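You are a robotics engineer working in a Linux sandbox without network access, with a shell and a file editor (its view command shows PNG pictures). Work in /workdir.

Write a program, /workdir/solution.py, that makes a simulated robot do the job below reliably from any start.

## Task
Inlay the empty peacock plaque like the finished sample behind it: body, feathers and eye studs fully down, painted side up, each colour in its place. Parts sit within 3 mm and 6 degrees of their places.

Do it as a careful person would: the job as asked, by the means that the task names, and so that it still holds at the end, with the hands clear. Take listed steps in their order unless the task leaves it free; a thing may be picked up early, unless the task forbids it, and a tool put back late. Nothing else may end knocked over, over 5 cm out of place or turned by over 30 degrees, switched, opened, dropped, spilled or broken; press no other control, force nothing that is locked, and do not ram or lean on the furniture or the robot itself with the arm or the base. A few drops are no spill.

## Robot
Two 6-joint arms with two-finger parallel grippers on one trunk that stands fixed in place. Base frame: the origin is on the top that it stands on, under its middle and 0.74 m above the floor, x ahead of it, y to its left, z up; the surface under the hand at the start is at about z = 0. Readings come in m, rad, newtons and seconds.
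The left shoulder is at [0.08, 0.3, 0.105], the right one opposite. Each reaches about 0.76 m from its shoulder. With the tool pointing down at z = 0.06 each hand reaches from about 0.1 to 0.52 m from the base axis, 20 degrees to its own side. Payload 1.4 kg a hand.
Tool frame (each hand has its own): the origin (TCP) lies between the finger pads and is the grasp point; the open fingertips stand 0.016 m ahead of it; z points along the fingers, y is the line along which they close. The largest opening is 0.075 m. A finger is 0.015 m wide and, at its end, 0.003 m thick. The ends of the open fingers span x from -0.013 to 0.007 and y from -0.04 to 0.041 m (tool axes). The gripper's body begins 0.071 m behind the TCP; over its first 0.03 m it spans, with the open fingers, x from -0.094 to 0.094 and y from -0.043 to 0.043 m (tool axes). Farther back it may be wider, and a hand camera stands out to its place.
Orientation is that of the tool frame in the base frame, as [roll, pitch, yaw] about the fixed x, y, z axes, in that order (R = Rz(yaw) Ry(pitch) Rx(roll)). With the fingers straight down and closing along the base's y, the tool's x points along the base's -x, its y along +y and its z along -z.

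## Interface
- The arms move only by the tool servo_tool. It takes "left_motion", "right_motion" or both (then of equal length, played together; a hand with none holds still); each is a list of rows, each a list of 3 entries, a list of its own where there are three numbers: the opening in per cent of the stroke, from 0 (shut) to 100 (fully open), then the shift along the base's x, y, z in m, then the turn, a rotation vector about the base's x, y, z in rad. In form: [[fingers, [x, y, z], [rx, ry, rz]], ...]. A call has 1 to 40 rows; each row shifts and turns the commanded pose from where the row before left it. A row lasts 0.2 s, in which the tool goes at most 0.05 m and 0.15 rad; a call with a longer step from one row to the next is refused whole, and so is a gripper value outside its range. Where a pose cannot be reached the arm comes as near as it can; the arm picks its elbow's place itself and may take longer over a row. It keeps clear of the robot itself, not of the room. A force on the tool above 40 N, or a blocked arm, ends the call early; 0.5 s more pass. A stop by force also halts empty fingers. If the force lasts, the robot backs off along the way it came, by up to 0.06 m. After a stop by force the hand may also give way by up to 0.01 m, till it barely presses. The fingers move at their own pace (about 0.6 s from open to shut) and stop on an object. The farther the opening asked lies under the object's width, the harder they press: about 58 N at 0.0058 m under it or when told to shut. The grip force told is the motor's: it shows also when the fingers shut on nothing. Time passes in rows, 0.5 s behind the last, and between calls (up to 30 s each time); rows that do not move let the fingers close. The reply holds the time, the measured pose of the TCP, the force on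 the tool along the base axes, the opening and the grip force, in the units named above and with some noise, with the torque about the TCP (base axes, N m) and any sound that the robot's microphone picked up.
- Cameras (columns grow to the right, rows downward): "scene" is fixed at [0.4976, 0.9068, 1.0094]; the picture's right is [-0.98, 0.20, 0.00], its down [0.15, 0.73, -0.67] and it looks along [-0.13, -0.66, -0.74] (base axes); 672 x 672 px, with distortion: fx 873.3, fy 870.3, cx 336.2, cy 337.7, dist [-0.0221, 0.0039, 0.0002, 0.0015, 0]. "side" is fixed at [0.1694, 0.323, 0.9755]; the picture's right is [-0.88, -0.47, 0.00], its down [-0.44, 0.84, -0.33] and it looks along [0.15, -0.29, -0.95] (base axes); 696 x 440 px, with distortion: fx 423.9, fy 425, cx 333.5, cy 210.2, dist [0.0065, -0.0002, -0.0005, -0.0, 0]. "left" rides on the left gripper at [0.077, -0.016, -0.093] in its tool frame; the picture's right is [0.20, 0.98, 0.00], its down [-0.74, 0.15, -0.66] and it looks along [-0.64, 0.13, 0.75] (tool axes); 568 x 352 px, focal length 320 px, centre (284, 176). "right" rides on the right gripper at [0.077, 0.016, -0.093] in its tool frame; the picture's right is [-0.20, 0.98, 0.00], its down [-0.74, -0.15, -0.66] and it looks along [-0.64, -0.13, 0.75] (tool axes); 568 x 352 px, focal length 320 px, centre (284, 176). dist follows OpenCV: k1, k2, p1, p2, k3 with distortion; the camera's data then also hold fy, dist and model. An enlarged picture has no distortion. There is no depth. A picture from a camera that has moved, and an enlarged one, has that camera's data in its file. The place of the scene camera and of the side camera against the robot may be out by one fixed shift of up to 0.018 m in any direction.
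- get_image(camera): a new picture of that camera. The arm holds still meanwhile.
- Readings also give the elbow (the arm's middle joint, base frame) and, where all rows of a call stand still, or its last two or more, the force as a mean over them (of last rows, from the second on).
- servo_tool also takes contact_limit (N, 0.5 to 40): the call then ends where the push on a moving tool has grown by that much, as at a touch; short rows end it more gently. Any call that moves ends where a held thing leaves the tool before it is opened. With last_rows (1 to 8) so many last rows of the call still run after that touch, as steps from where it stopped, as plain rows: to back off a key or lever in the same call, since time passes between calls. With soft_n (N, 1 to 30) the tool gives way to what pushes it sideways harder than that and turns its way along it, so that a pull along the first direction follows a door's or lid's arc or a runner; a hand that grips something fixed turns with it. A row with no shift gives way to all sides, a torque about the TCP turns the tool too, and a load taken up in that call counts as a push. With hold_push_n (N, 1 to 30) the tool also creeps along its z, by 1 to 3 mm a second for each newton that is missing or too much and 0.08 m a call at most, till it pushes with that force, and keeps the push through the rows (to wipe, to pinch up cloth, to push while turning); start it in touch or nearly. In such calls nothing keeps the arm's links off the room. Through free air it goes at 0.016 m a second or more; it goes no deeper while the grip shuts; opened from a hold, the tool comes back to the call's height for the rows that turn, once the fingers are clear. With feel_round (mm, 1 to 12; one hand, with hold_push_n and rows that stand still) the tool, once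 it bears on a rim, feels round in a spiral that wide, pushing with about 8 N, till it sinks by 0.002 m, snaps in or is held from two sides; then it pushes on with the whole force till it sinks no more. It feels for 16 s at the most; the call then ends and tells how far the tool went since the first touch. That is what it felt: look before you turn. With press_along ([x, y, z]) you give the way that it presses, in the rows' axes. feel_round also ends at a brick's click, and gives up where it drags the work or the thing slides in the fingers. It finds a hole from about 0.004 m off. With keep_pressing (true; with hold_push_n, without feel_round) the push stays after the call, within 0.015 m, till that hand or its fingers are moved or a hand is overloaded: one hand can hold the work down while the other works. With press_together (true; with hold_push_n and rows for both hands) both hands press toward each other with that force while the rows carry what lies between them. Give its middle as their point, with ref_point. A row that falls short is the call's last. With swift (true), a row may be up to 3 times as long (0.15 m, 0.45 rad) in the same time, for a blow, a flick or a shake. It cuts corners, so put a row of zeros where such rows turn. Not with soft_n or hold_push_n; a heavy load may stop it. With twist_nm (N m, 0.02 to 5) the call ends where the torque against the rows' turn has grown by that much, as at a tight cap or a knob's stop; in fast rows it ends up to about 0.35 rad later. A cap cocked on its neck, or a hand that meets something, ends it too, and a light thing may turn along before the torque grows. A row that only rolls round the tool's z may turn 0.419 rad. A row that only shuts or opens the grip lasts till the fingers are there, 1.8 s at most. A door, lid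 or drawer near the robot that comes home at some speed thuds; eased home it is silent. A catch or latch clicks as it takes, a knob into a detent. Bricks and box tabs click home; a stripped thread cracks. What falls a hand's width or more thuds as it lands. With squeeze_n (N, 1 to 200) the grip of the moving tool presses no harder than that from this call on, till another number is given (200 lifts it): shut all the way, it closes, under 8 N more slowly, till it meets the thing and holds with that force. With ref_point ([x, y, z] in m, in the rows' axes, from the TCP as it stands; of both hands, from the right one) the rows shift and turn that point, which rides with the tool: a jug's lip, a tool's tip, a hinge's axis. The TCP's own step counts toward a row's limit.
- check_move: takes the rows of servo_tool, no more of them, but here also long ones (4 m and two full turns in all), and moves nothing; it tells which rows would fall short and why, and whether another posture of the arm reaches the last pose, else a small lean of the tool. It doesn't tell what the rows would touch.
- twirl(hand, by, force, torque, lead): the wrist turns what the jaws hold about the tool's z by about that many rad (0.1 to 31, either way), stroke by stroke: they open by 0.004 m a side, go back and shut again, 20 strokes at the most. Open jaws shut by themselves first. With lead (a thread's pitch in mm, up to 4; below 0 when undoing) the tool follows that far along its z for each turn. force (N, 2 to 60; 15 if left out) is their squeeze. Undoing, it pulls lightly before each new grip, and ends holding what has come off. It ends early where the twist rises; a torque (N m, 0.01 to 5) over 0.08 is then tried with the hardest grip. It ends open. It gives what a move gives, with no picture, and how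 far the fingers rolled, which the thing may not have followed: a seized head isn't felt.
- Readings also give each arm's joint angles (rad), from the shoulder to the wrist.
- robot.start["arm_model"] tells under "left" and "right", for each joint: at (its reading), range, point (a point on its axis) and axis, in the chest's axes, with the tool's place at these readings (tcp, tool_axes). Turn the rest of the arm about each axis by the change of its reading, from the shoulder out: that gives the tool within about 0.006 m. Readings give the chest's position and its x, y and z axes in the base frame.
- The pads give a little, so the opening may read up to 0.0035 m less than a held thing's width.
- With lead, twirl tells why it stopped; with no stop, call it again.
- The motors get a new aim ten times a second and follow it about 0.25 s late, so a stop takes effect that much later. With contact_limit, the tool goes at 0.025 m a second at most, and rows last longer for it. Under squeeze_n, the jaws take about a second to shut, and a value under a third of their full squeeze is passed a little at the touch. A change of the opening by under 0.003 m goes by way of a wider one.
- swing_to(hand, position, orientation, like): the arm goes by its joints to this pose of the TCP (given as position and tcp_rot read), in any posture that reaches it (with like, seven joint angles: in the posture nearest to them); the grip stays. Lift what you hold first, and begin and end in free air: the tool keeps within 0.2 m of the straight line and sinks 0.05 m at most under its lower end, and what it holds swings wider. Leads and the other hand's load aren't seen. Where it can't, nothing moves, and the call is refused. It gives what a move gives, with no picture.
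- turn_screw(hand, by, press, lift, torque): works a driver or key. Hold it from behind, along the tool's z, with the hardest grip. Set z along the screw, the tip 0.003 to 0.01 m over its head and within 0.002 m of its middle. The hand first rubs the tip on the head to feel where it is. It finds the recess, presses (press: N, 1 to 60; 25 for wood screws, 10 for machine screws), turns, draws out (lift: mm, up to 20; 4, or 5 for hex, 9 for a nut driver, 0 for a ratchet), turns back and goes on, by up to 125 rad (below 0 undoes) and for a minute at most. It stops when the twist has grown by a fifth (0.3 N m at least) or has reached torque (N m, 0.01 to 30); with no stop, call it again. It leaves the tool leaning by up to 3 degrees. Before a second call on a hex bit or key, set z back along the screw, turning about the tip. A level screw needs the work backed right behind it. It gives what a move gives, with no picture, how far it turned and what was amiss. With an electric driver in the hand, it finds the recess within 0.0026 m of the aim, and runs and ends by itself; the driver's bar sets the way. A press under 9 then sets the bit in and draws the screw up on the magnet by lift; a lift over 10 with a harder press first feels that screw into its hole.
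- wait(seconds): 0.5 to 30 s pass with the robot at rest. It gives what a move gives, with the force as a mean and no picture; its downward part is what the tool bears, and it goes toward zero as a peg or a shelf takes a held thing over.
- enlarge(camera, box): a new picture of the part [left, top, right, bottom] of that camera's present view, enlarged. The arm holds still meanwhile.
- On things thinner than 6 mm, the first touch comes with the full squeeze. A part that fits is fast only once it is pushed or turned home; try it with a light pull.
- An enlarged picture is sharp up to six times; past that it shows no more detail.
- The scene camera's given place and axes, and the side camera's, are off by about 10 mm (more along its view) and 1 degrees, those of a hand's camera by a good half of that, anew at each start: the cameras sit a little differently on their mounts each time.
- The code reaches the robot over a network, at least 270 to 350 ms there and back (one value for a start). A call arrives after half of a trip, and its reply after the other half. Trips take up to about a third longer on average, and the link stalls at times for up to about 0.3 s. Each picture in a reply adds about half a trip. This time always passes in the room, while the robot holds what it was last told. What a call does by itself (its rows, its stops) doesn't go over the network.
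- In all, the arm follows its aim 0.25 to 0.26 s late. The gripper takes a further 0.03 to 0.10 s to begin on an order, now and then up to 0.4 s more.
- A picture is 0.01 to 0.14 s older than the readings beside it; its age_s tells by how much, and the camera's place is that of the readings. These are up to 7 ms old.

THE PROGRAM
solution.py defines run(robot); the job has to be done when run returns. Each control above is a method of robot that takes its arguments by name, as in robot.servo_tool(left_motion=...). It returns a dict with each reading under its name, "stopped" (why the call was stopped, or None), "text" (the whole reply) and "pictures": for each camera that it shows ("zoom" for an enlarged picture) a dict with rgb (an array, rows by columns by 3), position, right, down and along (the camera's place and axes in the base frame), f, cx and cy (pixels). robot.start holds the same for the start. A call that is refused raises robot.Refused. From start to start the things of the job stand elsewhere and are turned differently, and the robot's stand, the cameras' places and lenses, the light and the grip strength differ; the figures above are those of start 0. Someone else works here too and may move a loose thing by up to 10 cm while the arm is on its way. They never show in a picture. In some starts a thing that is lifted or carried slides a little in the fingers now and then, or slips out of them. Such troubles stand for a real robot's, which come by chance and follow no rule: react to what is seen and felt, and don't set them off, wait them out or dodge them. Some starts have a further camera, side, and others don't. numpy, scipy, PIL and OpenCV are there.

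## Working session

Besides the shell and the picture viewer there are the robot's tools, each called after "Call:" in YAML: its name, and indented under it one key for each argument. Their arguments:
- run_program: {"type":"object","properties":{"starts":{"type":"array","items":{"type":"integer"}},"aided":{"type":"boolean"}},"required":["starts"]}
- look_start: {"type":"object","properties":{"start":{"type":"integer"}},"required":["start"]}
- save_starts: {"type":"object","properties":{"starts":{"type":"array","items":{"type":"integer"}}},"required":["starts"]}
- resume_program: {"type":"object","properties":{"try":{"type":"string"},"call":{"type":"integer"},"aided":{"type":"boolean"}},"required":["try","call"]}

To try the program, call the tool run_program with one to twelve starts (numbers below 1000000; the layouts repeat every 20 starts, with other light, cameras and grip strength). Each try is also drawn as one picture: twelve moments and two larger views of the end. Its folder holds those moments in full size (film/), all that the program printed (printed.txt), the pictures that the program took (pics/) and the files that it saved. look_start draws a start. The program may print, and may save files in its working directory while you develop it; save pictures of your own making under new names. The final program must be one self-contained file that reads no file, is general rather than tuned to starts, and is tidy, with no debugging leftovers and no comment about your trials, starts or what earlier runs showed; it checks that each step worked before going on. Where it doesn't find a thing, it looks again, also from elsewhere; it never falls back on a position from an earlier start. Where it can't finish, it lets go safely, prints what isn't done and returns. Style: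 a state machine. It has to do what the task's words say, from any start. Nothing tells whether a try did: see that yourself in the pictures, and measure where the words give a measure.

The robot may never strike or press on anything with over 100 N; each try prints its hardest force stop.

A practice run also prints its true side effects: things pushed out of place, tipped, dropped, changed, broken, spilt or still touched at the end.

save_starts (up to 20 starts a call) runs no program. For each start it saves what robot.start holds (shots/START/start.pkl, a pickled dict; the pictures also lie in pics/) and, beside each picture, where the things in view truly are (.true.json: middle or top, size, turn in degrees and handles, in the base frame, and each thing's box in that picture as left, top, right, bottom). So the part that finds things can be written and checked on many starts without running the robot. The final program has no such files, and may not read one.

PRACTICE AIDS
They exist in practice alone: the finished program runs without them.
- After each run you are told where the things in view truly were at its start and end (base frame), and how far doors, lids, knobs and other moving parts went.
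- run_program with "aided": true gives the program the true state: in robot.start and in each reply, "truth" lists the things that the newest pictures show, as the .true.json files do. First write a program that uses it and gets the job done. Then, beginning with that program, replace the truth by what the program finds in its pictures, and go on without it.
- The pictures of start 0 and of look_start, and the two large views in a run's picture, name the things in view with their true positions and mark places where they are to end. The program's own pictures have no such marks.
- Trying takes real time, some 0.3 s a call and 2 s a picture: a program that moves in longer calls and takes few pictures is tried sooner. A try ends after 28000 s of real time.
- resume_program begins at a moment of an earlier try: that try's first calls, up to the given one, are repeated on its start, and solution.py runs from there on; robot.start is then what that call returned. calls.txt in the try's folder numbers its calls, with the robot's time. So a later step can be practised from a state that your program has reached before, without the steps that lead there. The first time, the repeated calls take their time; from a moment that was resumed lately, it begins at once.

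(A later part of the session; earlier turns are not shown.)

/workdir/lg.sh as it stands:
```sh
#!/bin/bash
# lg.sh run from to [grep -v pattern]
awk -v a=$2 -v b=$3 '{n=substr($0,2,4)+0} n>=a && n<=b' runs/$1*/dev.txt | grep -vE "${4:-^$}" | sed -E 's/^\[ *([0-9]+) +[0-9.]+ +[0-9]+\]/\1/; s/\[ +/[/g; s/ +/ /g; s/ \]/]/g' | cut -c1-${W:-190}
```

```bash
cd /workdir && W=200 ./lg.sh 036 140 160 "fit rated"; echo ...; W=200 ./lg.sh 036 200 245 "fit rated"
```

```text
140 servo l 9 g0 [-0.8 4.4 -5.5] [-0.1 -2.1 -0.] -> [388.6 -4.7 55.8] F [-2.4 1.4 -0.9] gap 40.2 rel [0.5 -0.6 12.6 -0.1 0.1 0.] tips 6.4 
141 look l x1.0 q [-44. 42. -28. -24. -0. -8.]
141 fit sight_seat cream [318.9 80.5 29.1 -0.3 0.1 -0.4] moved [1. 1.9 1.1 -0.3 0.1 -0.4] s0.88 n270
142 servo l 9 g0 [0.5 1.4 1.9] [-0.6 1. 0.3] -> [388.5 -2.3 57.3] F [2.5 -2.3 0.] gap 40.2 rel [-1. 0.2 13.6 0.2 -0.1 0.1] tips 7.5 
143 servo l 8 g0 [0.4 -0.8 0.3] [-0. 0.2 -0.1] -> [388.4 -2.9 58.4] F [-0.4 1.9 -0.5] gap 40.2 rel [-0.7 -0.4 14.7 -0.1 0.1 -0.] tips 7.5 
144 servo l 8 g0 [0.4 -0.2 -0.4] [-0. -0.1 0.] -> [388.8 -3.9 56.2] F [-1.5 2.4 -0.4] gap 40.2 rel [0.3 -0.7 12.5 0. 0.1 -0.1] tips 7.5 
145 look l x1.0 q [-43. 43. -29. -23. -1. -8.]
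145 fit sight_seat cream [318.5 80.6 29.1 -0.4 -0. -0.4] moved [0.7 2. 1.1 -0.4 -0. -0.4] s0.85 n256
146 servo l 8 g0 [-0. 0.7 1.6] [-0.3 -0.3 0.] -> [388.8 -2.7 60.4] F [-2.5 1.7 -0.4] gap 40.2 rel [-0.2 0.2 16.6 -0.1 -0.2 0.] tips 7.4 
147 servo l 8 g0 [-0. -0.4 -2.1] [0.1 0. -0.] -> [388.3 -2.9 59.] F [-1.8 0.7 -0.6] gap 40.2 rel [-0.4 -0.2 15.2 0. 0.1 0.1] tips 7.4 
148 look l x1.0 q [-43. 42. -28. -23. -1. -8.]
148 fit sight_seat cream [318.6 80.7 29.1 -0.3 0.1 -0.4] moved [0.7 2.1 1.1 -0.3 0.1 -0.4] s0.85 n261
149 servo l 8 g0 [0.8 -0.5 -1.7] [0.4 -0.8 -0.2] -> [390.3 -4.4 56.4] F [-1. 0.8 -0.8] gap 40.0 rel [1.8 0.2 13.1 -0. -0.4 -0.1] tips 6.7 
150 servo l 8 g0 [-1. 0.8 0.8] [0.2 0.2 0.1] -> [390.1 -3.2 56.8] F [0.2 0.9 0.2] gap 40.0 rel [0.5 0.9 13.5 0.1 0.1 -0.] tips 6.7 
151 servo l 8 g0 [-0.6 -0.1 0.3] [-0.1 0. 0.] -> [388.5 -2.4 58.5] F [-2.5 1.9 -0.6] gap 40.0 rel [-1.2 0.2 15.1 0.1 0.2 0.1] tips 6.7 
152 servo l 8 g0 [0.4 -0.6 -0.7] [-0.1 -0. -0.] -> [389.7 -3.3 57.] F [-6.8 5.3 -1.6] gap 40.0 rel [0.4 0.4 13.7 -0. -0.1 0.] tips 6.7 
152 STATE INSERT 
153 servo l 4 g0 [-0.6 -0.1 -5.7] [0.1 0.1 -0.] -> [389.2 -4.4 54.2] F [2.7 -1.4 1.4] gap 40.0 rel [1. -0.6 10.9 0.1 -0.3 -0.] tips 6.7 
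154 servo l 8 g0 [-0.1 1. -8.9] [0.1 0.2 0.] -> [389.6 -3.9 53.7] F [1.6 -1.8 5.4] gap 40.0 rel [1.1 0. 10.4 0.1 -0.7 0.1] tips 6.7 
155 servo l 37 g0 [-1.1 0.1 6.2] [0.4 0.3 -0.] -> [388. -4. 48.1] F [-2.1 1.3 -0.3] gap 40.0 rel [-0.2 -1.3 4.7 -0.3 0. 0.7] tips 6.7 
156 servo l 36 g0 [-0. 0.1 -5.6] [-0. -0. -0.] -> [388.2 -4.3 47.7] F [-2.6 2.5 -0.4] gap 40.0 rel [0.1 -1.5 4.3 -0.5 0.2 0.2] tips 6.7 
157 servo l 16 g0 [-0.8 -1. -4.8] [-0.2 0.4 0.1] -> [388.4 -4.7 47.1] F [-3.8 4.3 1.4] gap 40.0 rel [0.8 -1.5 3.8 -0.4 -0.4 0.2] tips 6.7 
157 STATE RELEASE 
158 servo l 3 g0 [1.2 -1.3 7.8] [-0.8 -0.8 0.1] -> [387.9 -4.4 48.] F [-3.5 3.7 -2.] gap 40.0 
159 servo l 3 g64 [0. 0. 0.] [0. 0. 0.] -> [388. -4.7 47.3] F [1.3 -1.6 0.2] gap 48.0 {'squeeze_n': 30.0} 
160 servo l 6 g64 [0.2 -0.2 55.] [-0. -0. 0.] -> [386.6 -3.9 102.] F [-3.9 3.1 -2.3] gap 48.0 
160 STATE CHECK 
...
200 servo l 8 g0 [0.5 0.1 0.6] [-0.1 0.2 0.4] -> [331.4 178.2 52.] F [-1.7 0.4 -0.3] gap 40.0 rel [-0.3 1.2 14.7 0. -0.2 0.1] tips 2.7 
201 servo l 8 g0 [0.9 0.1 -0.5] [-0.2 0. -0.1] -> [332.9 178.3 51.4] F [-0.6 0.6 -0.4] gap 40.0 rel [-0. -0.2 14. 0.1 0.2 -0.] tips 2.7 
202 look l x1.0 q [-17. 9. 22. -28. 2. 97.]
202 fit sight_seat cream [314.5 78.5 27.6 -0.1 0.7 -0.] moved [-3.3 -0.1 -0.4 -0.1 0.7 0.] s1.00 n136
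203 servo l 8 g0 [-0.1 0.4 -0.3] [0.5 0.7 -0.1] -> [333.8 178.9 50.9] F [-0.8 0.7 -1.1] gap 40.0 rel [0.4 -0.8 13.9 -0.1 -0.1 0.] tips 2.1 
204 servo l 8 g0 [-0.8 -0.2 0.1] [-0.1 0.1 -0.] -> [332.4 178.5 50.1] F [-0.8 0.1 0.] gap 40.0 rel [-0.3 0.5 13. 0. -0. 0.] tips 2.1 
204 STATE INSERT 
205 servo l 4 g0 [0.3 0.2 -5.] [-0. -0. -0.] -> [334.1 178. 49.4] F [-0.2 0.1 1.8] gap 40.0 rel [-0.5 -1.4 12.3 -0.5 0.1 0.1] tips 2.1 
206 servo l 9 g0 [-1.3 0.7 -10.3] [0.2 0.4 -0.1] -> [334.7 178.2 48.5] F [0.7 0.1 7.2] gap 40.0 rel [-0.3 -2.1 11.4 -0.9 0.3 0.] tips 2.1 
207 servo l 37 g0 [-1.3 1. 8.7] [0.4 0.4 0.2] -> [334.1 176.3 48.5] F [0.4 -0.3 2.6] gap 40.0 rel [-2.4 -1.8 11.3 -0.8 0.7 0.4] tips 2.1 
208 servo l 35 g0 [-0. 0. 0.] [0. 0. -0.] -> [330.5 177.4 47.4] F [-4.6 0.9 -1.2] gap 40.0 rel [-2. 2.3 10.1 0.6 1. 0.2] tips 2.1 
209 servo l 2 g0 [0.4 -3. 3.9] [-1.4 -0.2 0.2] -> [330.5 176.3 47.9] F [0.7 0.2 -0.2] gap 40.0 rel [-3.2 2.1 10.6 0.5 1.1 0.2] tips 2.1 
210 servo l 9 g0 [2.3 2.4 3.2] [1. -0.6 -0.2] -> [332.1 179. 51.1] F [1.8 0. -0.3] gap 40.0 rel [0.1 0.9 14. 0.2 0.1 -0.2] tips 2.1 
210 STATE ALIGN 
211 look l x1.0 q [-17. 10. 21. -27. 2. 97.]
211 fit sight_seat cream [314.8 79.6 27.9 -0.1 0.7 -0.2] moved [-3.1 1. -0.1 -0.1 0.7 -0.1] s1.00 n151
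212 servo l 10 g0 [1.4 -0.1 1.3] [-0.1 -2.5 0.5] -> [335. 179.6 53.6] F [0.2 0.2 0.9] gap 40.0 rel [0.9 -1.2 15.2 -0.4 0. 0.2] tips 3.9 
213 servo l 8 g0 [-1.2 -0.6 -1.] [0.1 0.3 -0.2] -> [332.6 179.2 51.3] F [0.1 0.8 -0.2] gap 40.0 rel [0.2 1.2 13. 0.2 -0.2 0.2] tips 3.9 
214 servo l 8 g0 [0.6 -0.2 0.6] [-0.1 -0.1 -0.1] -> [333.1 178.9 52.] F [-0.4 0.3 -1.1] gap 40.0 rel [-0.1 0.6 13.6 0.1 -0.1 0.] tips 3.9 
215 look l x1.0 q [-18. 8. 23. -30. 3. 98.]
215 fit sight_seat cream [315.1 79.2 27.6 -0.1 0.7 -0.2] moved [-2.7 0.6 -0.4 -0.1 0.7 -0.1] s0.99 n134
216 servo l 9 g0 [0.6 0.4 -1.1] [1.3 1.7 -0.7] -> [334. 178.9 51.5] F [-0.8 0.3 0.4] gap 40.0 rel [-0.4 -0.2 14.6 -0. 0.2 -0.] tips 1.9 
217 look l x1.0 q [-18. 10. 21. -28. 3. 97.]
217 fit sight_seat cream [314.4 79.3 27.7 -0.1 0.8 -0.3] moved [-3.5 0.7 -0.3 -0.1 0.8 -0.2] s1.00 n136
218 servo l 8 g0 [-0.9 0.5 -0.7] [0.3 0.3 -0.] -> [333.6 179.8 51.] F [-0.4 -0.6 -0.5] gap 40.0 rel [0.5 -0.2 14.2 -0.1 -0.1 -0.1] tips 1.7 
219 look l x1.0 q [-18. 10. 21. -27. 3. 97.]
219 fit sight_seat cream [315.1 80.3 27.7 -0.1 0.8 -0.2] moved [-2.8 1.7 -0.3 -0.1 0.8 -0.1] s1.00 n134
220 servo l 9 g0 [-0.2 1.3 -1.1] [1. 0.9 -0.4] -> [333.2 180.1 49.7] F [-1.5 0.3 0.2] gap 40.0 rel [-1. 0.2 13.8 -0.1 0. -0.1] tips 0.3 
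221 servo l 8 g0 [0.2 0.8 0.1] [0. 0. 0.1] -> [333.2 181.1 49.4] F [-1.8 0.6 -1.3] gap 40.0 rel [-0. 0.4 13.5 0.1 -0. 0.] tips 0.3 
221 STATE INSERT 
222 servo l 4 g0 [0.2 -0. -5.5] [-0. -0.1 -0.] -> [334.8 181.2 46.6] F [-0.1 0.7 2.3] gap 40.0 rel [0.4 -1.3 10.7 -0.3 -0. 0.] tips 0.3 
223 servo l 8 g0 [-1.4 -0.1 -8.7] [0. 0.3 -0.] -> [335.1 180.4 45.8] F [3.3 -0.5 7.6] gap 40.0 rel [-0.4 -1.8 9.9 -0.6 -0. -0.] tips 0.3 
224 servo l 36 g0 [-1.1 1.7 5.6] [0.5 0.6 0.1] -> [335.7 181.1 45.6] F [-1.8 0.8 3.4] gap 40.0 rel [0.4 -2.2 9.7 -0.6 0.1 0.5] tips 0.3 
225 servo l 35 g0 [-0. -0. -0.2] [-0. 0. -0.] -> [335.1 181.1 45.7] F [-0.9 0.2 2.2] gap 40.0 rel [0.2 -1.6 9.8 -0.4 0.4 0.4] tips 0.3 
226 servo l 3 g0 [4.2 -1.5 5.1] [-1. -1.2 0.4] -> [335.6 180.8 46.1] F [0.5 0.6 0.4] gap 40.0 rel [-0. -2.2 10.2 -0.7 0.5 0.5] tips 0.3 
227 servo l 8 g0 [-2.2 0.3 3.8] [0.6 0.6 -0.5] -> [333.3 181.8 50.8] F [1.7 0.6 0.6] gap 40.0 rel [0.7 0.5 14.9 0.1 -0.2 0.1] tips 0.3 
227 STATE ALIGN 
228 look l x1.0 q [-18. 11. 19. -26. 4. 97.]
228 fit sight_seat cream [314.1 79.2 27.7 -0. 0.8 -0.4] moved [-3.8 0.6 -0.3 -0. 0.8 -0.3] s0.99 n148
229 servo l 11 g0 [-0.2 -3.4 1.2] [-2.4 -3. 0.8] -> [332.3 178.2 50.6] F [-1.1 0.5 -1.6] gap 40.0 rel [-0.4 1. 12.6 0.1 -0. -0.] tips 3.8 
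230 servo l 8 g0 [0.7 0.1 1.1] [-0. -0.1 0.] -> [333.3 178.8 51.5] F [0.3 0.1 0.2] gap 40.0 rel [0.4 0.1 13.5 -0.1 -0. -0.1] tips 3.8 
231 look l x1.0 q [-18. 8. 23. -30. 3. 97.]
231 fit sight_seat cream [315.1 79.4 27.7 -0.1 0.7 -0.2] moved [-2.7 0.8 -0.3 -0.1 0.7 -0.1] s1.00 n135
232 servo l 9 g0 [0.4 0.7 -0.8] [1.3 1.7 -0.3] -> [334.6 179.7 50.] F [0.3 -0.2 -0.4] gap 40.0 rel [0.3 -0.6 13.2 0.2 0.2 0.2] tips 1.8 
233 servo l 8 g0 [-0.8 -0.2 0.6] [0.1 -0.2 -0.2] -> [333.2 179.2 51.4] F [0. 0.3 0.3] gap 40.0 rel [-0.4 0.6 14.7 -0. -0.1 -0.1] tips 1.8 
234 look l x1.0 q [-18. 10. 21. -27. 4. 97.]
234 fit sight_seat cream [314.2 79. 28. -0. 0.8 -0.4] moved [-3.7 0.4 0. -0. 0.8 -0.3] s1.00 n132
235 servo l 8 g0 [-0.2 -0.4 -0.] [-0.2 0.1 0.] -> [332.6 178.4 51.4] F [-1. 0.6 -0.2] gap 40.0 rel [-0.6 0.6 14. 0.2 0.1 -0.1] tips 2.0 
235 STATE INSERT 
236 servo l 5 g0 [0.4 0.4 -6.] [0. -0.2 0.1] -> [334.1 178.2 48.9] F [1.9 -0.9 2.6] gap 40.0 rel [-0.5 -1.1 11.5 -0.4 0.2 0.1] tips 2.0 
237 servo l 8 g0 [-1.1 0.6 -9.5] [0.3 0.4 -0.1] -> [334.3 178.3 47.3] F [0.8 0.6 7.6] gap 40.0 rel [-0.4 -1.4 9.9 -0.6 0.4 -0.] tips 2.0 
238 servo l 37 g0 [-1.6 1.1 6.4] [0.3 0.5 0.1] -> [332.9 179.2 46.7] F [-3.4 0.4 1.8] gap 40.0 rel [0.2 0.4 9.3 0.1 0.4 0.4] tips 2.0 
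239 servo l 35 g0 [0.1 -0. -0.6] [0. -0. 0.] -> [334.4 180.8 45.3] F [-2.5 1.6 2.3] gap 40.0 rel [2.3 -0.9 8. -0.2 -0.3 0.2] tips 2.0 
240 servo l 2 g0 [4. 0.3 3.6] [-0.3 -1.1 0.2] -> [334.8 180.8 45.6] F [1.5 -0.1 0.9] gap 40.0 rel [2.4 -1.3 8.3 -0.3 -0.3 0.2] tips 2.0 
241 servo l 9 g0 [-1.8 -2. 5.8] [-0.3 0.4 -0.2] -> [333.5 180. 50.7] F [-0.7 -0.4 -0.1] gap 40.0 rel [1.3 -0. 13.4 0.1 -0.3 0.1] tips 2.0 
241 PRINT insert: the part does not go into the seat of feather 1
241 STATE RECOVER 
242 servo l 6 g0 [0. 0. 0.] [0. 0. 0.] -> [333.6 180. 50.8] F [-0.3 -0.5 0.1] gap 40.0 
243 servo l 3 g0 [0.1 -0. 20.] [0. -0. -0.] -> [332.5 180.2 68.1] F [0.5 -0.4 -1.3] gap 40.0 
243 STATE CARRY 
244 servo l 2 g0 [0. 0. -0.] [0. -0. 0.] -> [332.5 180.1 68.2] F [-0.2 -0.1 -1.5] gap 40.0 
245 servo l 15 g0 [63.6 167.2 -4.9] [-0.1 -1. -79.7] -> [396.8 346.4 66.3] F [-2.6 -0.3 -1.] gap 40.0 
```

```bash
cd /workdir && cat > z1.py <<'EOF'
"""z1.py RUN name n... : enlarged overlays"""
import sys,glob,cv2,numpy as np
d=glob.glob(f'/workdir/runs/{sys.argv[1]}*')[0]
ims=[]
for n in sys.argv[3:]:
    im=cv2.imread(f'{d}/ov/{int(n):04d}.jpg')[0:340,260:620]
    ims.append(cv2.resize(im,None,fx=2.2,fy=2.2,interpolation=cv2.INTER_CUBIC))
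while len(ims)%2: ims.append(0*ims[0])
cv2.imwrite(f'viz/{sys.argv[2]}.png',np.vstack([np.hstack(ims[i:i+2]) for i in range(0,len(ims),2)]))
EOF
python3 z1.py 036 g357c 145 180 202 219; sed -n '/^class View/,/^class /p' solution.py | head -150
```

```text
class View:
    """A hand camera's picture, placed by the arm's present calibration."""

    def __init__(self, arm, picture, gap):
        self.arm, self.gap = arm, gap
        self.rgb = np.asarray(picture["rgb"])
        self.size = np.array(self.rgb.shape[1::-1])
        self.focal = picture["f"]
        self.middle = np.array([picture["cx"], picture["cy"]]) - 0.5
        told = shift(*picture["position"])
        told[:3, :3] = np.c_[picture["right"], picture["down"], picture["along"]]
        self.reading = arm.joints(pose_of(vector_of(told)) @ inv(arm.told_mount))
        self.scale = self.focal / FOCAL
        self.robot = np.zeros((0, 4))
        self.refresh()

    def refresh(self):
        """Take up a changed calibration."""
        self.tool = self.arm.tool(self.reading + self.arm.offsets)
        self.place(self.tool @ self.arm.mount)
        self.paints = {}
        for name in ("hsv", "light", "blocked"):
            self.__dict__.pop(name, None)

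    def place(self, pose):
        self.pose, self.from_base, self.eye = pose, inv(pose), pose[:3, 3]

    def project(self, points):
        local = apply(self.from_base, points)
        pixels = local[..., :2] / np.maximum(local[..., 2:], 5 * MM) * self.focal + self.middle
        return np.clip(pixels, -8000, 8000)

    def relative(self, fit):
        return replace(fit, pose=self.from_base @ fit.pose)

    def point_at(self, pixel, z):
        """Where the ray through a pixel meets the level z, or None."""
        ray = self.pose[:3, :3] @ [*(pixel - self.middle) / self.focal, 1]
        return self.eye + ray * (z - self.eye[2]) / ray[2] if ray[2] < -0.15 else None

    @cached_property
    def light(self):
        return cv2.GaussianBlur(np.float32(self.rgb / 255) ** GAMMA, (0, 0), 0.8)

    @cached_property
    def hsv(self):
        """The balanced colours; overexposed pixels are taken to be at least as warm as the plaque."""
        balanced = self.rgb * np.float32(self.arm.white / 255)
        red, green, blue = np.moveaxis(balanced, -1, 0)
        np.maximum(red, CREAM[0] * green, out=red, where=self.rgb[..., 0] > CLIPPED, casting="unsafe")
        np.minimum(blue, CREAM[2] * green, out=blue, where=self.rgb[..., :2].min(2) > CLIPPED, casting="unsafe")
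        return cv2.cvtColor(cv2.GaussianBlur(balanced, (0, 0), 0.8), cv2.COLOR_RGB2HSV)

    def tints(self, mask):
        """The colours of the well exposed pixels in a mask, relative to their green."""
        pixels = self.rgb[(mask > 0.5) & (self.rgb.max(2) <= CLIPPED)] + 0.5
        return pixels / pixels[:, 1:2]

    def paint(self, name):
        """How surely each pixel shows the paint, from 0 to 1."""
        if name not in self.paints:
            hue, saturation, value = np.moveaxis(self.hsv, -1, 0)
            first, last, pale, deep, dim = PAINTS[name]
            off = np.abs((hue - (first + last) / 2 + 180) % 360 - 180) - (last - first) / 2
            sure = (ramp(off, 3, -3) * ramp(saturation, pale - 0.05, pale + 0.05)
                    * ramp(saturation, deep + 0.05, deep - 0.05) * ramp(value, dim - 0.02, dim + 0.02))
            self.paints[name] = np.float32(sure * ramp(value, 0.42, 0.32) if name == "dark" else sure)
        return self.paints[name]

    def finger_mask(self):
        mask = np.zeros(self.rgb.shape[:2], np.float32)
        for rings in finger_rings(self.gap):
            pixels = np.int32(self.project(apply(self.tool, rings)))
            for pair in zip(pixels, pixels[1:]):
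                cv2.fillConvexPoly(mask, cv2.convexHull(np.vstack(pair)), 1)
        return mask

    @cached_property
    def blocked(self):
        """1 where the fingers or the arms may be in the way."""
        mask = self.finger_mask()
        for ball in self.robot:
            depth = apply(self.from_base, ball[:3])[2]
            if depth > ball[3]:
                radius = 1.2 * self.focal * ball[3] / depth
                cv2.circle(mask, tuple(map(int, self.project(ball[:3]))), int(radius), 1, -1)
        width = 2 * int(self.scale * (2 if self.arm.calibrated else 24)) + 1
        return cv2.dilate(mask, cv2.getStructuringElement(cv2.MORPH_ELLIPSE, (width, width)))

    def sees(self, points):
        return sample(self.blocked, self.project(points), 1.0) < 0.5

    def silhouette(self, shape, pose, border):
        """A prism's silhouette as a small mask, and the pixel at which the mask begins."""
        pixels = np.clip(self.project(apply(pose, shape.corners)), -self.size, 2 * self.size)
        corner = np.floor(pixels.min(0)) - border
        mask = np.zeros(np.int32(pixels.max(0) - corner + border + 1)[::-1], np.uint8)
        fine = lambda points: np.int32((self.project(apply(pose, points)) - corner) * 16)
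        for z in (0, shape.height):
            cv2.fillPoly(mask, [fine(at_height(loop, z)) for loop in shape.loops], 1, shift=4)
        for face in fine(shape.faces):
            cv2.fillConvexPoly(mask, face, 1, shift=4)
        return mask, corner


def hidden(view, points, others, margin):
    """Which points the other shapes, given with their poses, screen from the camera."""
    screened = np.zeros(len(points), bool)
    for shape, pose in others:
        screened |= shape.hides(apply(inv(pose), points), apply(inv(pose), view.eye), margin)
    return screened


def unhidden(view, points, others, margin):
    return points[~hidden(view, points, others, margin)]


@dataclass
class Fit:
class Viewpoints:
    """A stock of postures from which an arm's camera can look at the table."""

    def __init__(self, arm):
        low, high = [-1.5, -0.9, -0.85, -1.3, -0.8, -1.9], [1.5, 0.9, 0.7, -0.15, 0.8, 1.9]
        postures = np.random.default_rng(1).uniform(low, high, (25000, 6))
        tools = arm.tool(postures)
        keep = (np.abs(tools[:, 2, 3] - 0.22) < 0.13) & (tools[:, 2, 2] < -0.45) & (tools[:, 0, 3] > 0.08)
        self.arm, self.postures = arm, postures[keep]
        self.cameras = tools[keep] @ arm.told_mount
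        self.free = np.zeros(PICTURE[::-1], np.float32)
        self.free[14:-14, 14:-14] = 1
        for rings in finger_rings(STROKE):
            local = apply(inv(arm.told_mount), rings[1:].reshape(-1, 3))
            hull = cv2.convexHull(np.int32(local[:, :2] / local[:, 2:] * FOCAL + PICTURE / 2))
            cv2.fillConvexPoly(self.free, hull, 0)
            cv2.polylines(self.free, [hull], True, 0, 30)

    def coverage(self, points, farthest=0.45, normal=(0, 0, 1.0)):
        """For each posture, which of the points it shows from near enough and not too flat."""
        local = apply(inv(self.cameras), points)
        pixels = local[..., :2] / np.maximum(local[..., 2:], 0.01) * FOCAL + PICTURE / 2
        distance = norm(local, axis=-1)
        height = (self.cameras[:, :3, 3] @ normal)[:, None] - points @ normal
        return (sample(self.free, pixels) > 0.5) & (distance < farthest) & (height > 0.55 * distance)

    def visit(self, room, merits, tried):
        """Go to the best clear posture unlike those tried; returns whether there was one."""
        arm = self.arm
        merits = merits / max(merits.max(), 1e-9) * (1 - 0.04 * np.abs(self.postures - arm.posture).max(1))
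        for posture in tried:
```

View /workdir/viz/g357c.png

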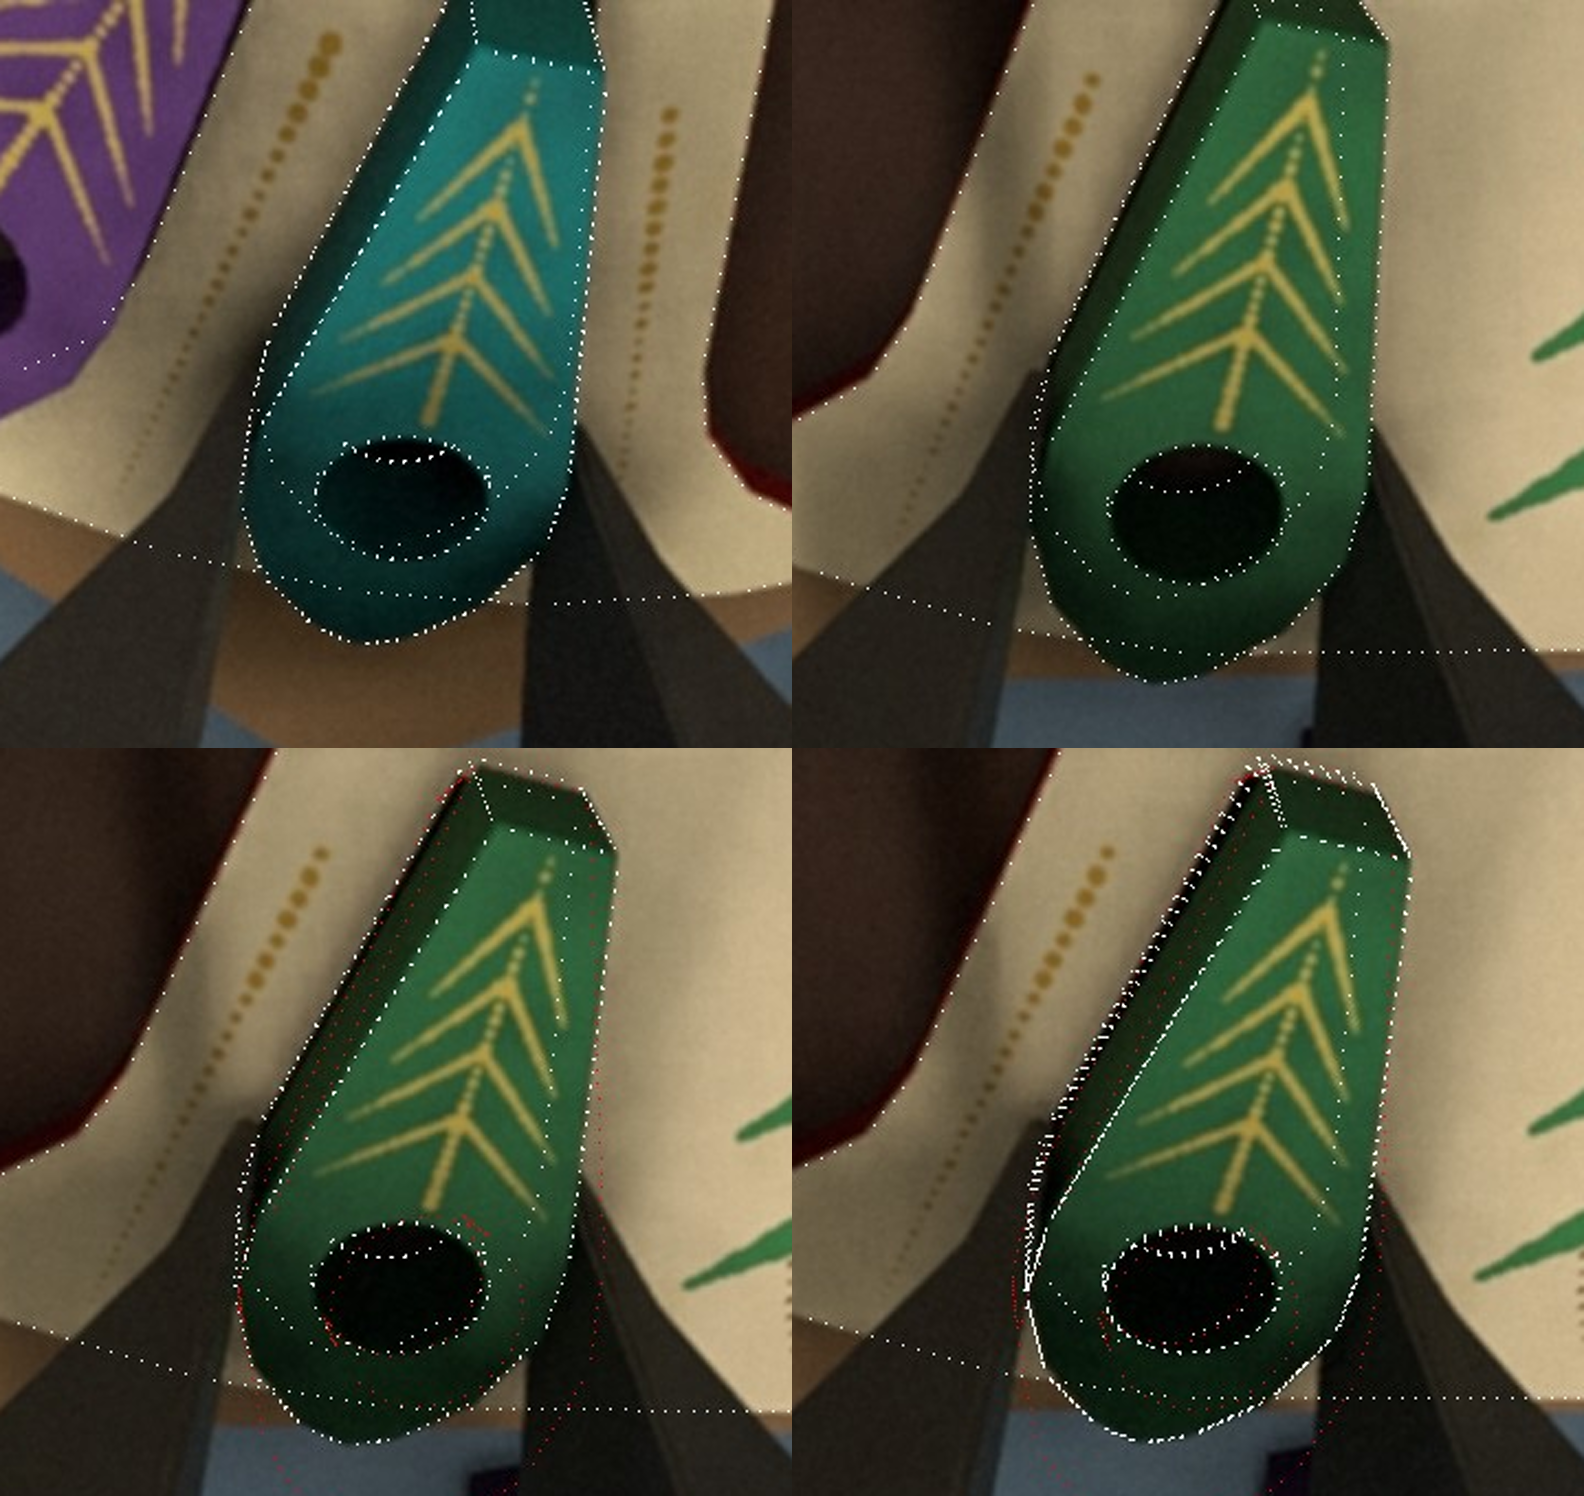

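```bash
cd /workdir && W=190 ./lg.sh 036 664 760 "det " | awk '/fit rated/{c++; if(c>1) next} !/fit rated/{c=0} {print}' | grep -vE "servo l (8|9) g0 .* rel \[[^ ]+ [^ ]+ 2[4-9]" | head -120
```

```text
664 servo r 6 g35 [-0. -0.1 55.] [0. -0. 0.] -> [130.6 -52.8 87.1] F [-1. 0. -0.8] gap 26.6 
664 STATE CHOOSE missing {} known 13
664 STATE APPROACH stud 1 orange at [135. -55. 0. 0. 0. 90.] seat left tilt 0 cost 1.6 goal [338. 190.3 20. 0. 0. 140.1]
665 servo r 17 g35 [118. -369.6 222.] [13.1 -35.8 -109.2] -> [251.9 -418.7 310.] F [1.8 0.3 -0.8] gap 26.6 
666 servo l 17 g45 [-114.7 -482.7 -214.7] [13.2 34.2 -109.8] -> [132.1 -56.4 90.9] F [1.8 -2.6 1.2] gap 33.8 
667 look l x1.0 q [-78. 30. -15. -15. -0. 1.]
667 fit sight_loose orange [138.1 -58.7 0.3 -0.3 0.3 0.] moved [-0. -0. 0.1 -0.1 0.1 0.] s0.87 n75
667 STATE GRIP 
668 servo l 9 g45 [4.4 -3.7 -36.8] [-0.3 0.3 0.1] -> [135.8 -61.3 54.4] F [0.4 -0.5 -0.6] gap 33.8 
669 servo l 5 g45 [0.6 1.3 -20.3] [-0.3 -0.1 -0.1] -> [136.6 -61. 36.3] F [0. 0.5 1.1] gap 33.8 
670 servo l 7 g45 [0. 0. 0.] [-0. -0. -0.] -> [137.1 -59.8 33.] F [1.9 -6.2 0.7] gap 33.8 
671 look l x1.8 q [-78. 32. -5. -28. -1. 0.]
671 fit sight_loose orange [137.4 -58.6 3.2 -0.2 0.7 90.] moved [0. 0.7 2.9 -0. 0.3 0.] s0.90 n77
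672 servo l 8 g45 [-1.3 0. 4.] [0. -0.1 0.1] -> [135.1 -59.7 36.] F [0.2 -0.1 -0.1] gap 33.8 
673 servo l 3 g0 [0. 0. 0.] [0. 0. 0.] -> [135.2 -59.3 36.5] F [-0.2 0. 0.6] gap 18.7 {'squeeze_n': 30.0} 
674 servo l 4 g0 [0. -0.1 20.] [-0. -0. -0.] -> [135.7 -58.2 52.4] F [0.1 0.9 -1.6] gap 18.7 
674 STATE CARRY 
675 servo l 3 g0 [0. -0.2 34.9] [-0. -0. -0.] -> [135.3 -59.3 88.3] F [2.6 -5.5 1.4] gap 18.7 
676 servo l 15 g0 [202.9 247.8 -1.] [0.4 -0.3 50.3] -> [338.2 185.4 88.2] F [0.6 -1.5 0.1] gap 18.7 
677 servo l 8 g0 [-0.1 3.1 -5.9] [-0.1 0.1 -0.1] -> [337.6 189.9 83.8] F [0.6 -0.2 -0.9] gap 18.7 
677 STATE ALIGN 
678 look l x1.9 q [-22. 15. 7. -23. -0. -5.]
678 fit rated orange [336.3 191.3 51.1 -0.4 0.6 140.3] moved [-1.3 -0.8 2.9 0.3 0. 0.] s0.97 n39
678 fit sight_seat green [336. 191.1 19.2 0.4 0.4 79.4] moved [0.4 2.2 -0.8 0.6 0.1 -0.7] s0.95 n123
681 look l x1.9 q [-23. 16. 8. -24. 0. -4.]
681 fit rated orange [333.5 191. 43.5 0.4 0.1 140.5] moved [-0.1 -0.1 0.1 -0.1 0.3 0.] s0.97 n38
681 fit sight_seat green [335.7 190.7 19.6 0.4 0.4 79.5] moved [-0. 2.4 -0.4 0.5 0.1 -0.6] s0.94 n100
685 STATE INSERT 
686 servo l 4 g0 [0.2 -0.9 -5.8] [-0.1 -0.1 0.1] -> [334.6 188.6 72.4] F [0.2 -0.2 0.7] gap 18.7 rel [-0.3 0.2 22.4 -0.2 0.3 -0.] tips 16.4 
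687 servo l 7 g0 [-0.2 0.4 -8.4] [0. 0.3 0.] -> [335.1 189.2 71.1] F [-0.5 0.6 4.6] gap 18.7 rel [-0.3 -0.6 21.1 -0.2 0.3 0.] tips 16.4 
688 servo l 36 g0 [-0.6 -0.1 4.6] [0.2 0.3 -0.] -> [332. 188.1 71.3] F [-1.8 1.5 2.3] gap 18.7 rel [1.5 2.5 21.3 0.3 -0. 0.3] tips 16.4 
689 servo l 35 g0 [0.1 0. 0.2] [0. -0. -0.] -> [333.3 187.4 71.3] F [-0.8 1. 2.3] gap 18.7 rel [0. 2.3 21.3 0.4 -0. 0.2] tips 16.4 
690 servo l 2 g0 [-0.4 -1.8 5.] [-0.5 -0.3 0.2] -> [332.8 187.1 71.8] F [3. -0.3 1.3] gap 18.7 rel [0.3 2.8 21.8 0.4 -0.1 0.2] tips 16.4 
691 STATE ALIGN 
692 look l x1.9 q [-23. 16. 8. -23. -0. -4.]
692 fit rated orange [333.6 189.9 44.3 0.5 -0.3 140.9] moved [0.1 -0.2 -0.2 -0.4 -0.3 0.] s0.97 n37
692 fit sight_seat green [335.2 192.6 19.4 0.4 0.2 79.5] moved [1.7 3.2 -0.6 0.5 -0.1 -0.6] s0.92 n115
693 STATE INSERT 
694 servo l 4 g0 [0.3 -0. -5.] [-0. -0.2 -0.] -> [334.6 189.9 72.1] F [1.3 -0.8 0.3] gap 18.7 rel [-1.2 0.2 22.1 -0. 0.4 -0.2] tips 16.6 
695 servo l 8 g0 [-0.8 0.9 -8.1] [0.2 0.3 0.2] -> [334.5 191. 71.1] F [3. -2. 6.3] gap 18.7 rel [-0.5 -0.7 21.1 -0.2 0.5 0.] tips 16.6 
696 servo l 36 g0 [-0.1 -0.6 4.2] [0. 0.4 -0.2] -> [333. 189.5 71.2] F [-0.5 -0.9 2.] gap 18.7 rel [-0.2 1.6 21.2 0.2 0.4 -0.2] tips 16.6 
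697 servo l 35 g0 [0. 0. 0.1] [0. -0. -0.] -> [333.3 190.8 71.3] F [-1.5 0.7 1.5] gap 18.7 rel [0.5 0.4 21.3 0.2 0.2 -0.1] tips 16.6 
698 servo l 2 g0 [0.3 -0.3 5.1] [-0.5 -0.6 -0.1] -> [333.7 190.4 71.8] F [3.2 -1.1 -0.1] gap 18.7 rel [-0.1 0.6 21.8 0.3 0.2 -0.2] tips 16.6 
699 STATE ALIGN 
700 look l x1.9 q [-22. 15. 9. -24. 0. -4.]
700 fit rated orange [333. 193.3 42.1 0.1 -0.5 141.] moved [-0.1 0. 0.1 -0.1 0.1 -0.] s0.95 n37
700 fit sight_seat green [334.8 193.1 19.6 0.3 0.2 79.6] moved [2.2 3.6 -0.4 0.3 -0. -0.5] s0.85 n92
702 look l x1.8 q [-22. 15. 9. -24. -0. -4.]
702 fit rated orange [331.7 193.2 43.5 0.6 -0. 141.1] moved [-0.1 -0. -0.1 0. 0. -0.] s0.97 n38
702 fit sight_seat green [334.7 192.6 19.5 0.4 0.5 79.5] moved [1.7 3.7 -0.5 0.6 0.1 -0.6] s0.92 n97
703 STATE INSERT 
704 servo l 5 g0 [0.1 -0.1 -7.5] [0.2 0.1 -0.] -> [334.3 190.7 71.4] F [3.8 -1.1 1.2] gap 18.7 rel [-0.9 -0.2 21.3 -0. 0.3 -0.] tips 16.6 
705 servo l 7 g0 [-0.9 0.3 -7.3] [0.2 0.3 0.] -> [334.2 190.4 70.9] F [0.7 -0.8 5.7] gap 18.7 rel [-1.2 0.1 20.8 -0.1 0.5 -0.] tips 16.6 
706 servo l 36 g0 [0.1 -0. 3.1] [0. 0.4 -0.] -> [332. 190. 71.] F [-1.9 0.2 3.3] gap 18.7 rel [0.5 1.9 20.9 0.1 0.1 0.2] tips 16.6 
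707 servo l 35 g0 [0.1 -0. 0.1] [-0. -0. -0.] -> [331.5 190.5 71.] F [-0.7 0.2 2.8] gap 18.7 rel [1.4 1.9 20.9 0.2 -0.2 -0.] tips 16.6 
708 servo l 2 g0 [-1.1 -0.8 5.] [-0.3 -0.3 -0.] -> [331.7 191.4 71.6] F [4.3 -1.7 1.6] gap 18.7 rel [1.8 1. 21.5 0.2 -0.2 0.2] tips 16.6 
710 STATE ALIGN 
711 look l x1.9 q [-23. 16. 9. -24. -0. -4.]
711 fit rated orange [332.3 191.8 41.6 1. -0.4 141.3] moved [0.2 -0.1 0.2 -0.2 -0.2 -0.] s1.00 n38
711 fit sight_seat green [334.5 192.9 19.3 0.4 0.2 79.8] moved [1.9 3.9 -0.7 0.4 -0.1 -0.3] s0.89 n102
716 look l x1.8 q [-22. 15. 9. -24. -0. -4.]
716 fit rated orange [331.5 192.9 43.4 0.6 0. 141.5] moved [-0. 0.1 -0. 0.1 0.1 -0.] s0.95 n36
716 fit sight_seat green [334.5 193.2 19.5 0.4 0.3 79.9] moved [2.3 3.9 -0.5 0.5 0. -0.2] s0.88 n98
718 STATE INSERT 
719 servo l 4 g0 [-0.7 -0.3 -4.9] [-0. -0.1 -0.] -> [332.8 191.7 72.2] F [1.6 -0.9 1.] gap 18.7 rel [0.7 0.3 22.3 0.1 -0.1 0.] tips 16.4 
720 servo l 7 g0 [0.4 -0.2 -8.3] [-0. -0.2 -0.] -> [333.4 191.8 71.] F [5.3 -0.7 5.6] gap 18.7 rel [-0.1 -0.3 21.1 -0.1 0.5 0.2] tips 16.4 
721 servo l 36 g0 [-1.3 0.5 4.5] [0.3 0.8 0.] -> [331.1 192.7 71.2] F [-3. -0.4 1.3] gap 18.7 rel [2.8 0.7 21.3 0.3 -0.5 0.2] tips 16.4 
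722 servo l 35 g0 [0.2 -0.1 0.2] [-0. -0. -0.] -> [332.3 191.5 68.3] F [-1.6 0.6 0.1] gap 18.7 rel [0.8 0.8 18.4 0.3 0. -0.] tips 16.4 
723 servo l 1 g0 [-0.3 -0.3 2.1] [-0.5 -0.4 -0.] -> [332.5 191.1 68.4] F [0.4 0.2 0.5] gap 18.7 rel [0.4 1. 18.5 0.3 0.1 -0.] tips 16.4 
724 PRINT insert: the part does not go into the seat of stud 1
724 STATE RECOVER 
725 servo l 6 g0 [0. 0. 0.] [0. 0. 0.] -> [332.2 192.1 76.4] F [0.3 -0.2 -0.7] gap 18.7 
726 servo l 3 g0 [0.1 -0. 20.] [-0. -0. 0.] -> [331.6 192. 94.8] F [-3.1 0.3 -2.3] gap 18.7 
726 STATE CARRY 
727 servo l 2 g0 [0. -0. 0.] [-0. -0. 0.] -> [331.8 192.1 94.9] F [-0.1 -0.6 -0.6] gap 18.7 
728 servo l 8 g0 [-138.9 -67.5 -18.4] [-0.4 -0.7 -21.5] -> [192.2 124.4 77.8] F [0.7 2.2 -0.5] gap 18.7 
729 servo l 11 g0 [0.6 0.4 -38.3] [0.3 0.1 0.1] -> [193.3 125.2 40.3] F [0.4 -0.6 0.6] gap 18.7 
729 STATE SET_DOWN 
730 servo l 8 g0 [-0.5 -0.4 -3.8] [0.1 0.2 -0.1] -> [192.6 126.2 35.4] F [-0.8 1.1 -0.5] gap 18.7 
731 servo l 5 g0 [-1.2 0.7 -11.9] [0.4 0.3 0.1] -> [193. 124.6 32.6] F [0.8 -1.1 7.5] gap 18.7 
732 servo l 3 g0 [1.4 -2. 8.1] [-0.7 -0.6 -0.3] -> [192.6 124.5 33.1] F [0.1 0.6 -0.7] gap 18.7 
733 servo l 3 g36 [0. 0. 0.] [0. 0. 0.] -> [192.6 124.4 33.1] F [-0.4 0.8 -0.3] gap 26.7 {'squeeze_n': 30.0} 
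734 servo l 6 g36 [0.2 -0.2 54.9] [-0. -0. 0.] -> [192.4 124.2 86.] F [-0.1 0.1 -0.7] gap 26.7 
734 STATE CHOOSE missing {} known 13
734 STATE APPROACH stud 1 orange at [195. 125. 0. 0. 0. 120.] seat left tilt 0 cost 1.7 goal [338. 190.3 20. 0. 0. 140.1]
735 servo l 2 g45 [2.5 -0.6 3.] [-0.3 -0.5 0.3] -> [193.8 123.3 88.4] F [-1.1 0.2 -0.7] gap 33.8 
736 look l x1.0 q [-52. -2. 25. -24. -0. 5.]
736 fit sight_loose orange [193.8 125.7 -2. -0.5 0. 0.] moved [0.3 -0.2 -0.8 -0.2 0. 0.] s0.99 n85
736 STATE GRIP 
737 servo l 9 g45 [-0.2 1.5 -36.4] [-0.5 0. 0.2] -> [196. 123.9 53.7] F [-0.6 0.4 -0.7] gap 33.8 
738 servo l 8 g45 [-1.9 0.7 -1.4] [0.1 0.3 -0.1] -> [194.1 125.2 51.9] F [-1. 0.4 -1.1] gap 33.8 
739 servo l 5 g45 [-0.6 -0.3 -19.9] [0. -0.1 -0.1] -> [195.5 123.3 34.7] F [0.6 -0.3 0.4] gap 33.8 
740 servo l 7 g45 [0. 0. 0.] [-0. -0. -0.] -> [194. 124.3 32.] F [0. -0.4 0.1] gap 33.8 
741 look l x1.8 q [-52. 1. 35. -37. -1. 4.]
741 fit sight_loose orange [193.3 125.3 -0.3 0. 0.5 120.] moved [-0.2 0.6 1.8 0.1 -0.2 -0.] s0.95 n82
742 servo l 3 g0 [0. 0. 0.] [0. 0. 0.] -> [193.8 124.3 32.] F [-0.2 0.5 -0.1] gap 18.6 {'squeeze_n': 30.0} 
743 servo l 4 g0 [0.1 -0.1 20.] [-0. -0. -0.] -> [193.6 124.6 50.7] F [0.5 0.9 -0.4] gap 18.6 
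743 STATE CARRY 
744 servo l 3 g0 [0.1 -0.2 35.6] [-0. -0. -0.] -> [194.5 124.3 86.9] F [-0.6 -0.8 -1.5] gap 18.6 
745 servo l 8 g0 [144.7 63.9 -0.8] [0.1 -0.5 20.1] -> [337.7 188.4 87.6] F [3. -0.9 0.9] gap 18.6 
746 servo l 8 g0 [1.5 -0.1 -6.5] [0.3 1. 0.1] -> [339.2 188.4 81.7] F [-0.6 0.8 -0.5] gap 18.6 
746 STATE ALIGN 
747 look l x1.8 q [-22. 16. 7. -23. -0. -5.]
747 fit rated orange [336.7 190.5 50.6 1.1 -0.1 140.3] moved [-1.1 -1. 2.8 0. -0.4 -0.] s1.00 n37
747 fit sight_seat green [334.5 192. 19.4 0.5 0.6 80.] moved [1. 3.7 -0.6 0.7 0.1 -0.1] s0.92 n125
752 look l x1.8 q [-22. 15. 9. -25. -1. -4.]
752 fit rated orange [333.1 191.2 44. 0.9 0.5 140.5] moved [-0.1 -0.1 -0.2 0.1 0. 0.] s0.97 n37
752 fit sight_seat green [334.4 191.5 19.4 0.4 0.2 80.1] moved [0.6 3.8 -0.6 0.4 -0.1 0.] s0.97 n114
754 STATE INSERT 
755 servo l 5 g0 [0.3 -0.6 -6.] [-0.1 -0.1 0.1] -> [335.7 189.2 71.1] F [1.4 -0.3 0.8] gap 18.6 rel [-1.6 -1. 22.3 -0.1 0.4 -0.1] tips 15.5 
756 servo l 8 g0 [-1.8 0.2 -8.2] [0.2 0.4 0.1] -> [335. 189.1 63.7] F [-0.7 -0.3 1.3] gap 18.6 rel [-1.2 -0.6 14.8 -0.3 0.4 -0.1] tips 15.5 
757 servo l 20 g0 [1.7 -0. -16.7] [0.1 -0.2 -0.2] -> [335.8 188.7 55.5] F [-0.2 0. 7.2] gap 18.6 rel [-2.4 -1. 6.6 -0.6 1. -0.2] tips 15.5 
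757 STATE RELEASE 
758 servo l 4 g0 [1.7 -0.7 10.6] [-0.4 -1.2 -0.1] -> [335.8 188.6 56.3] F [-0.4 0.5 1.7] gap 18.6 
759 servo l 3 g35 [0. 0. 0.] [0. 0. 0.] -> [336.8 189.8 56.6] F [-1. 0.5 0.9] gap 26.6 {'squeeze_n': 30.0} 
760 servo l 6 g35 [0.3 -0.1 55.] [-0. -0. 0.] -> [337.4 190.2 106.7] F [-0.7 0.4 -1.6] gap 26.6 
760 STATE CHECK 
```

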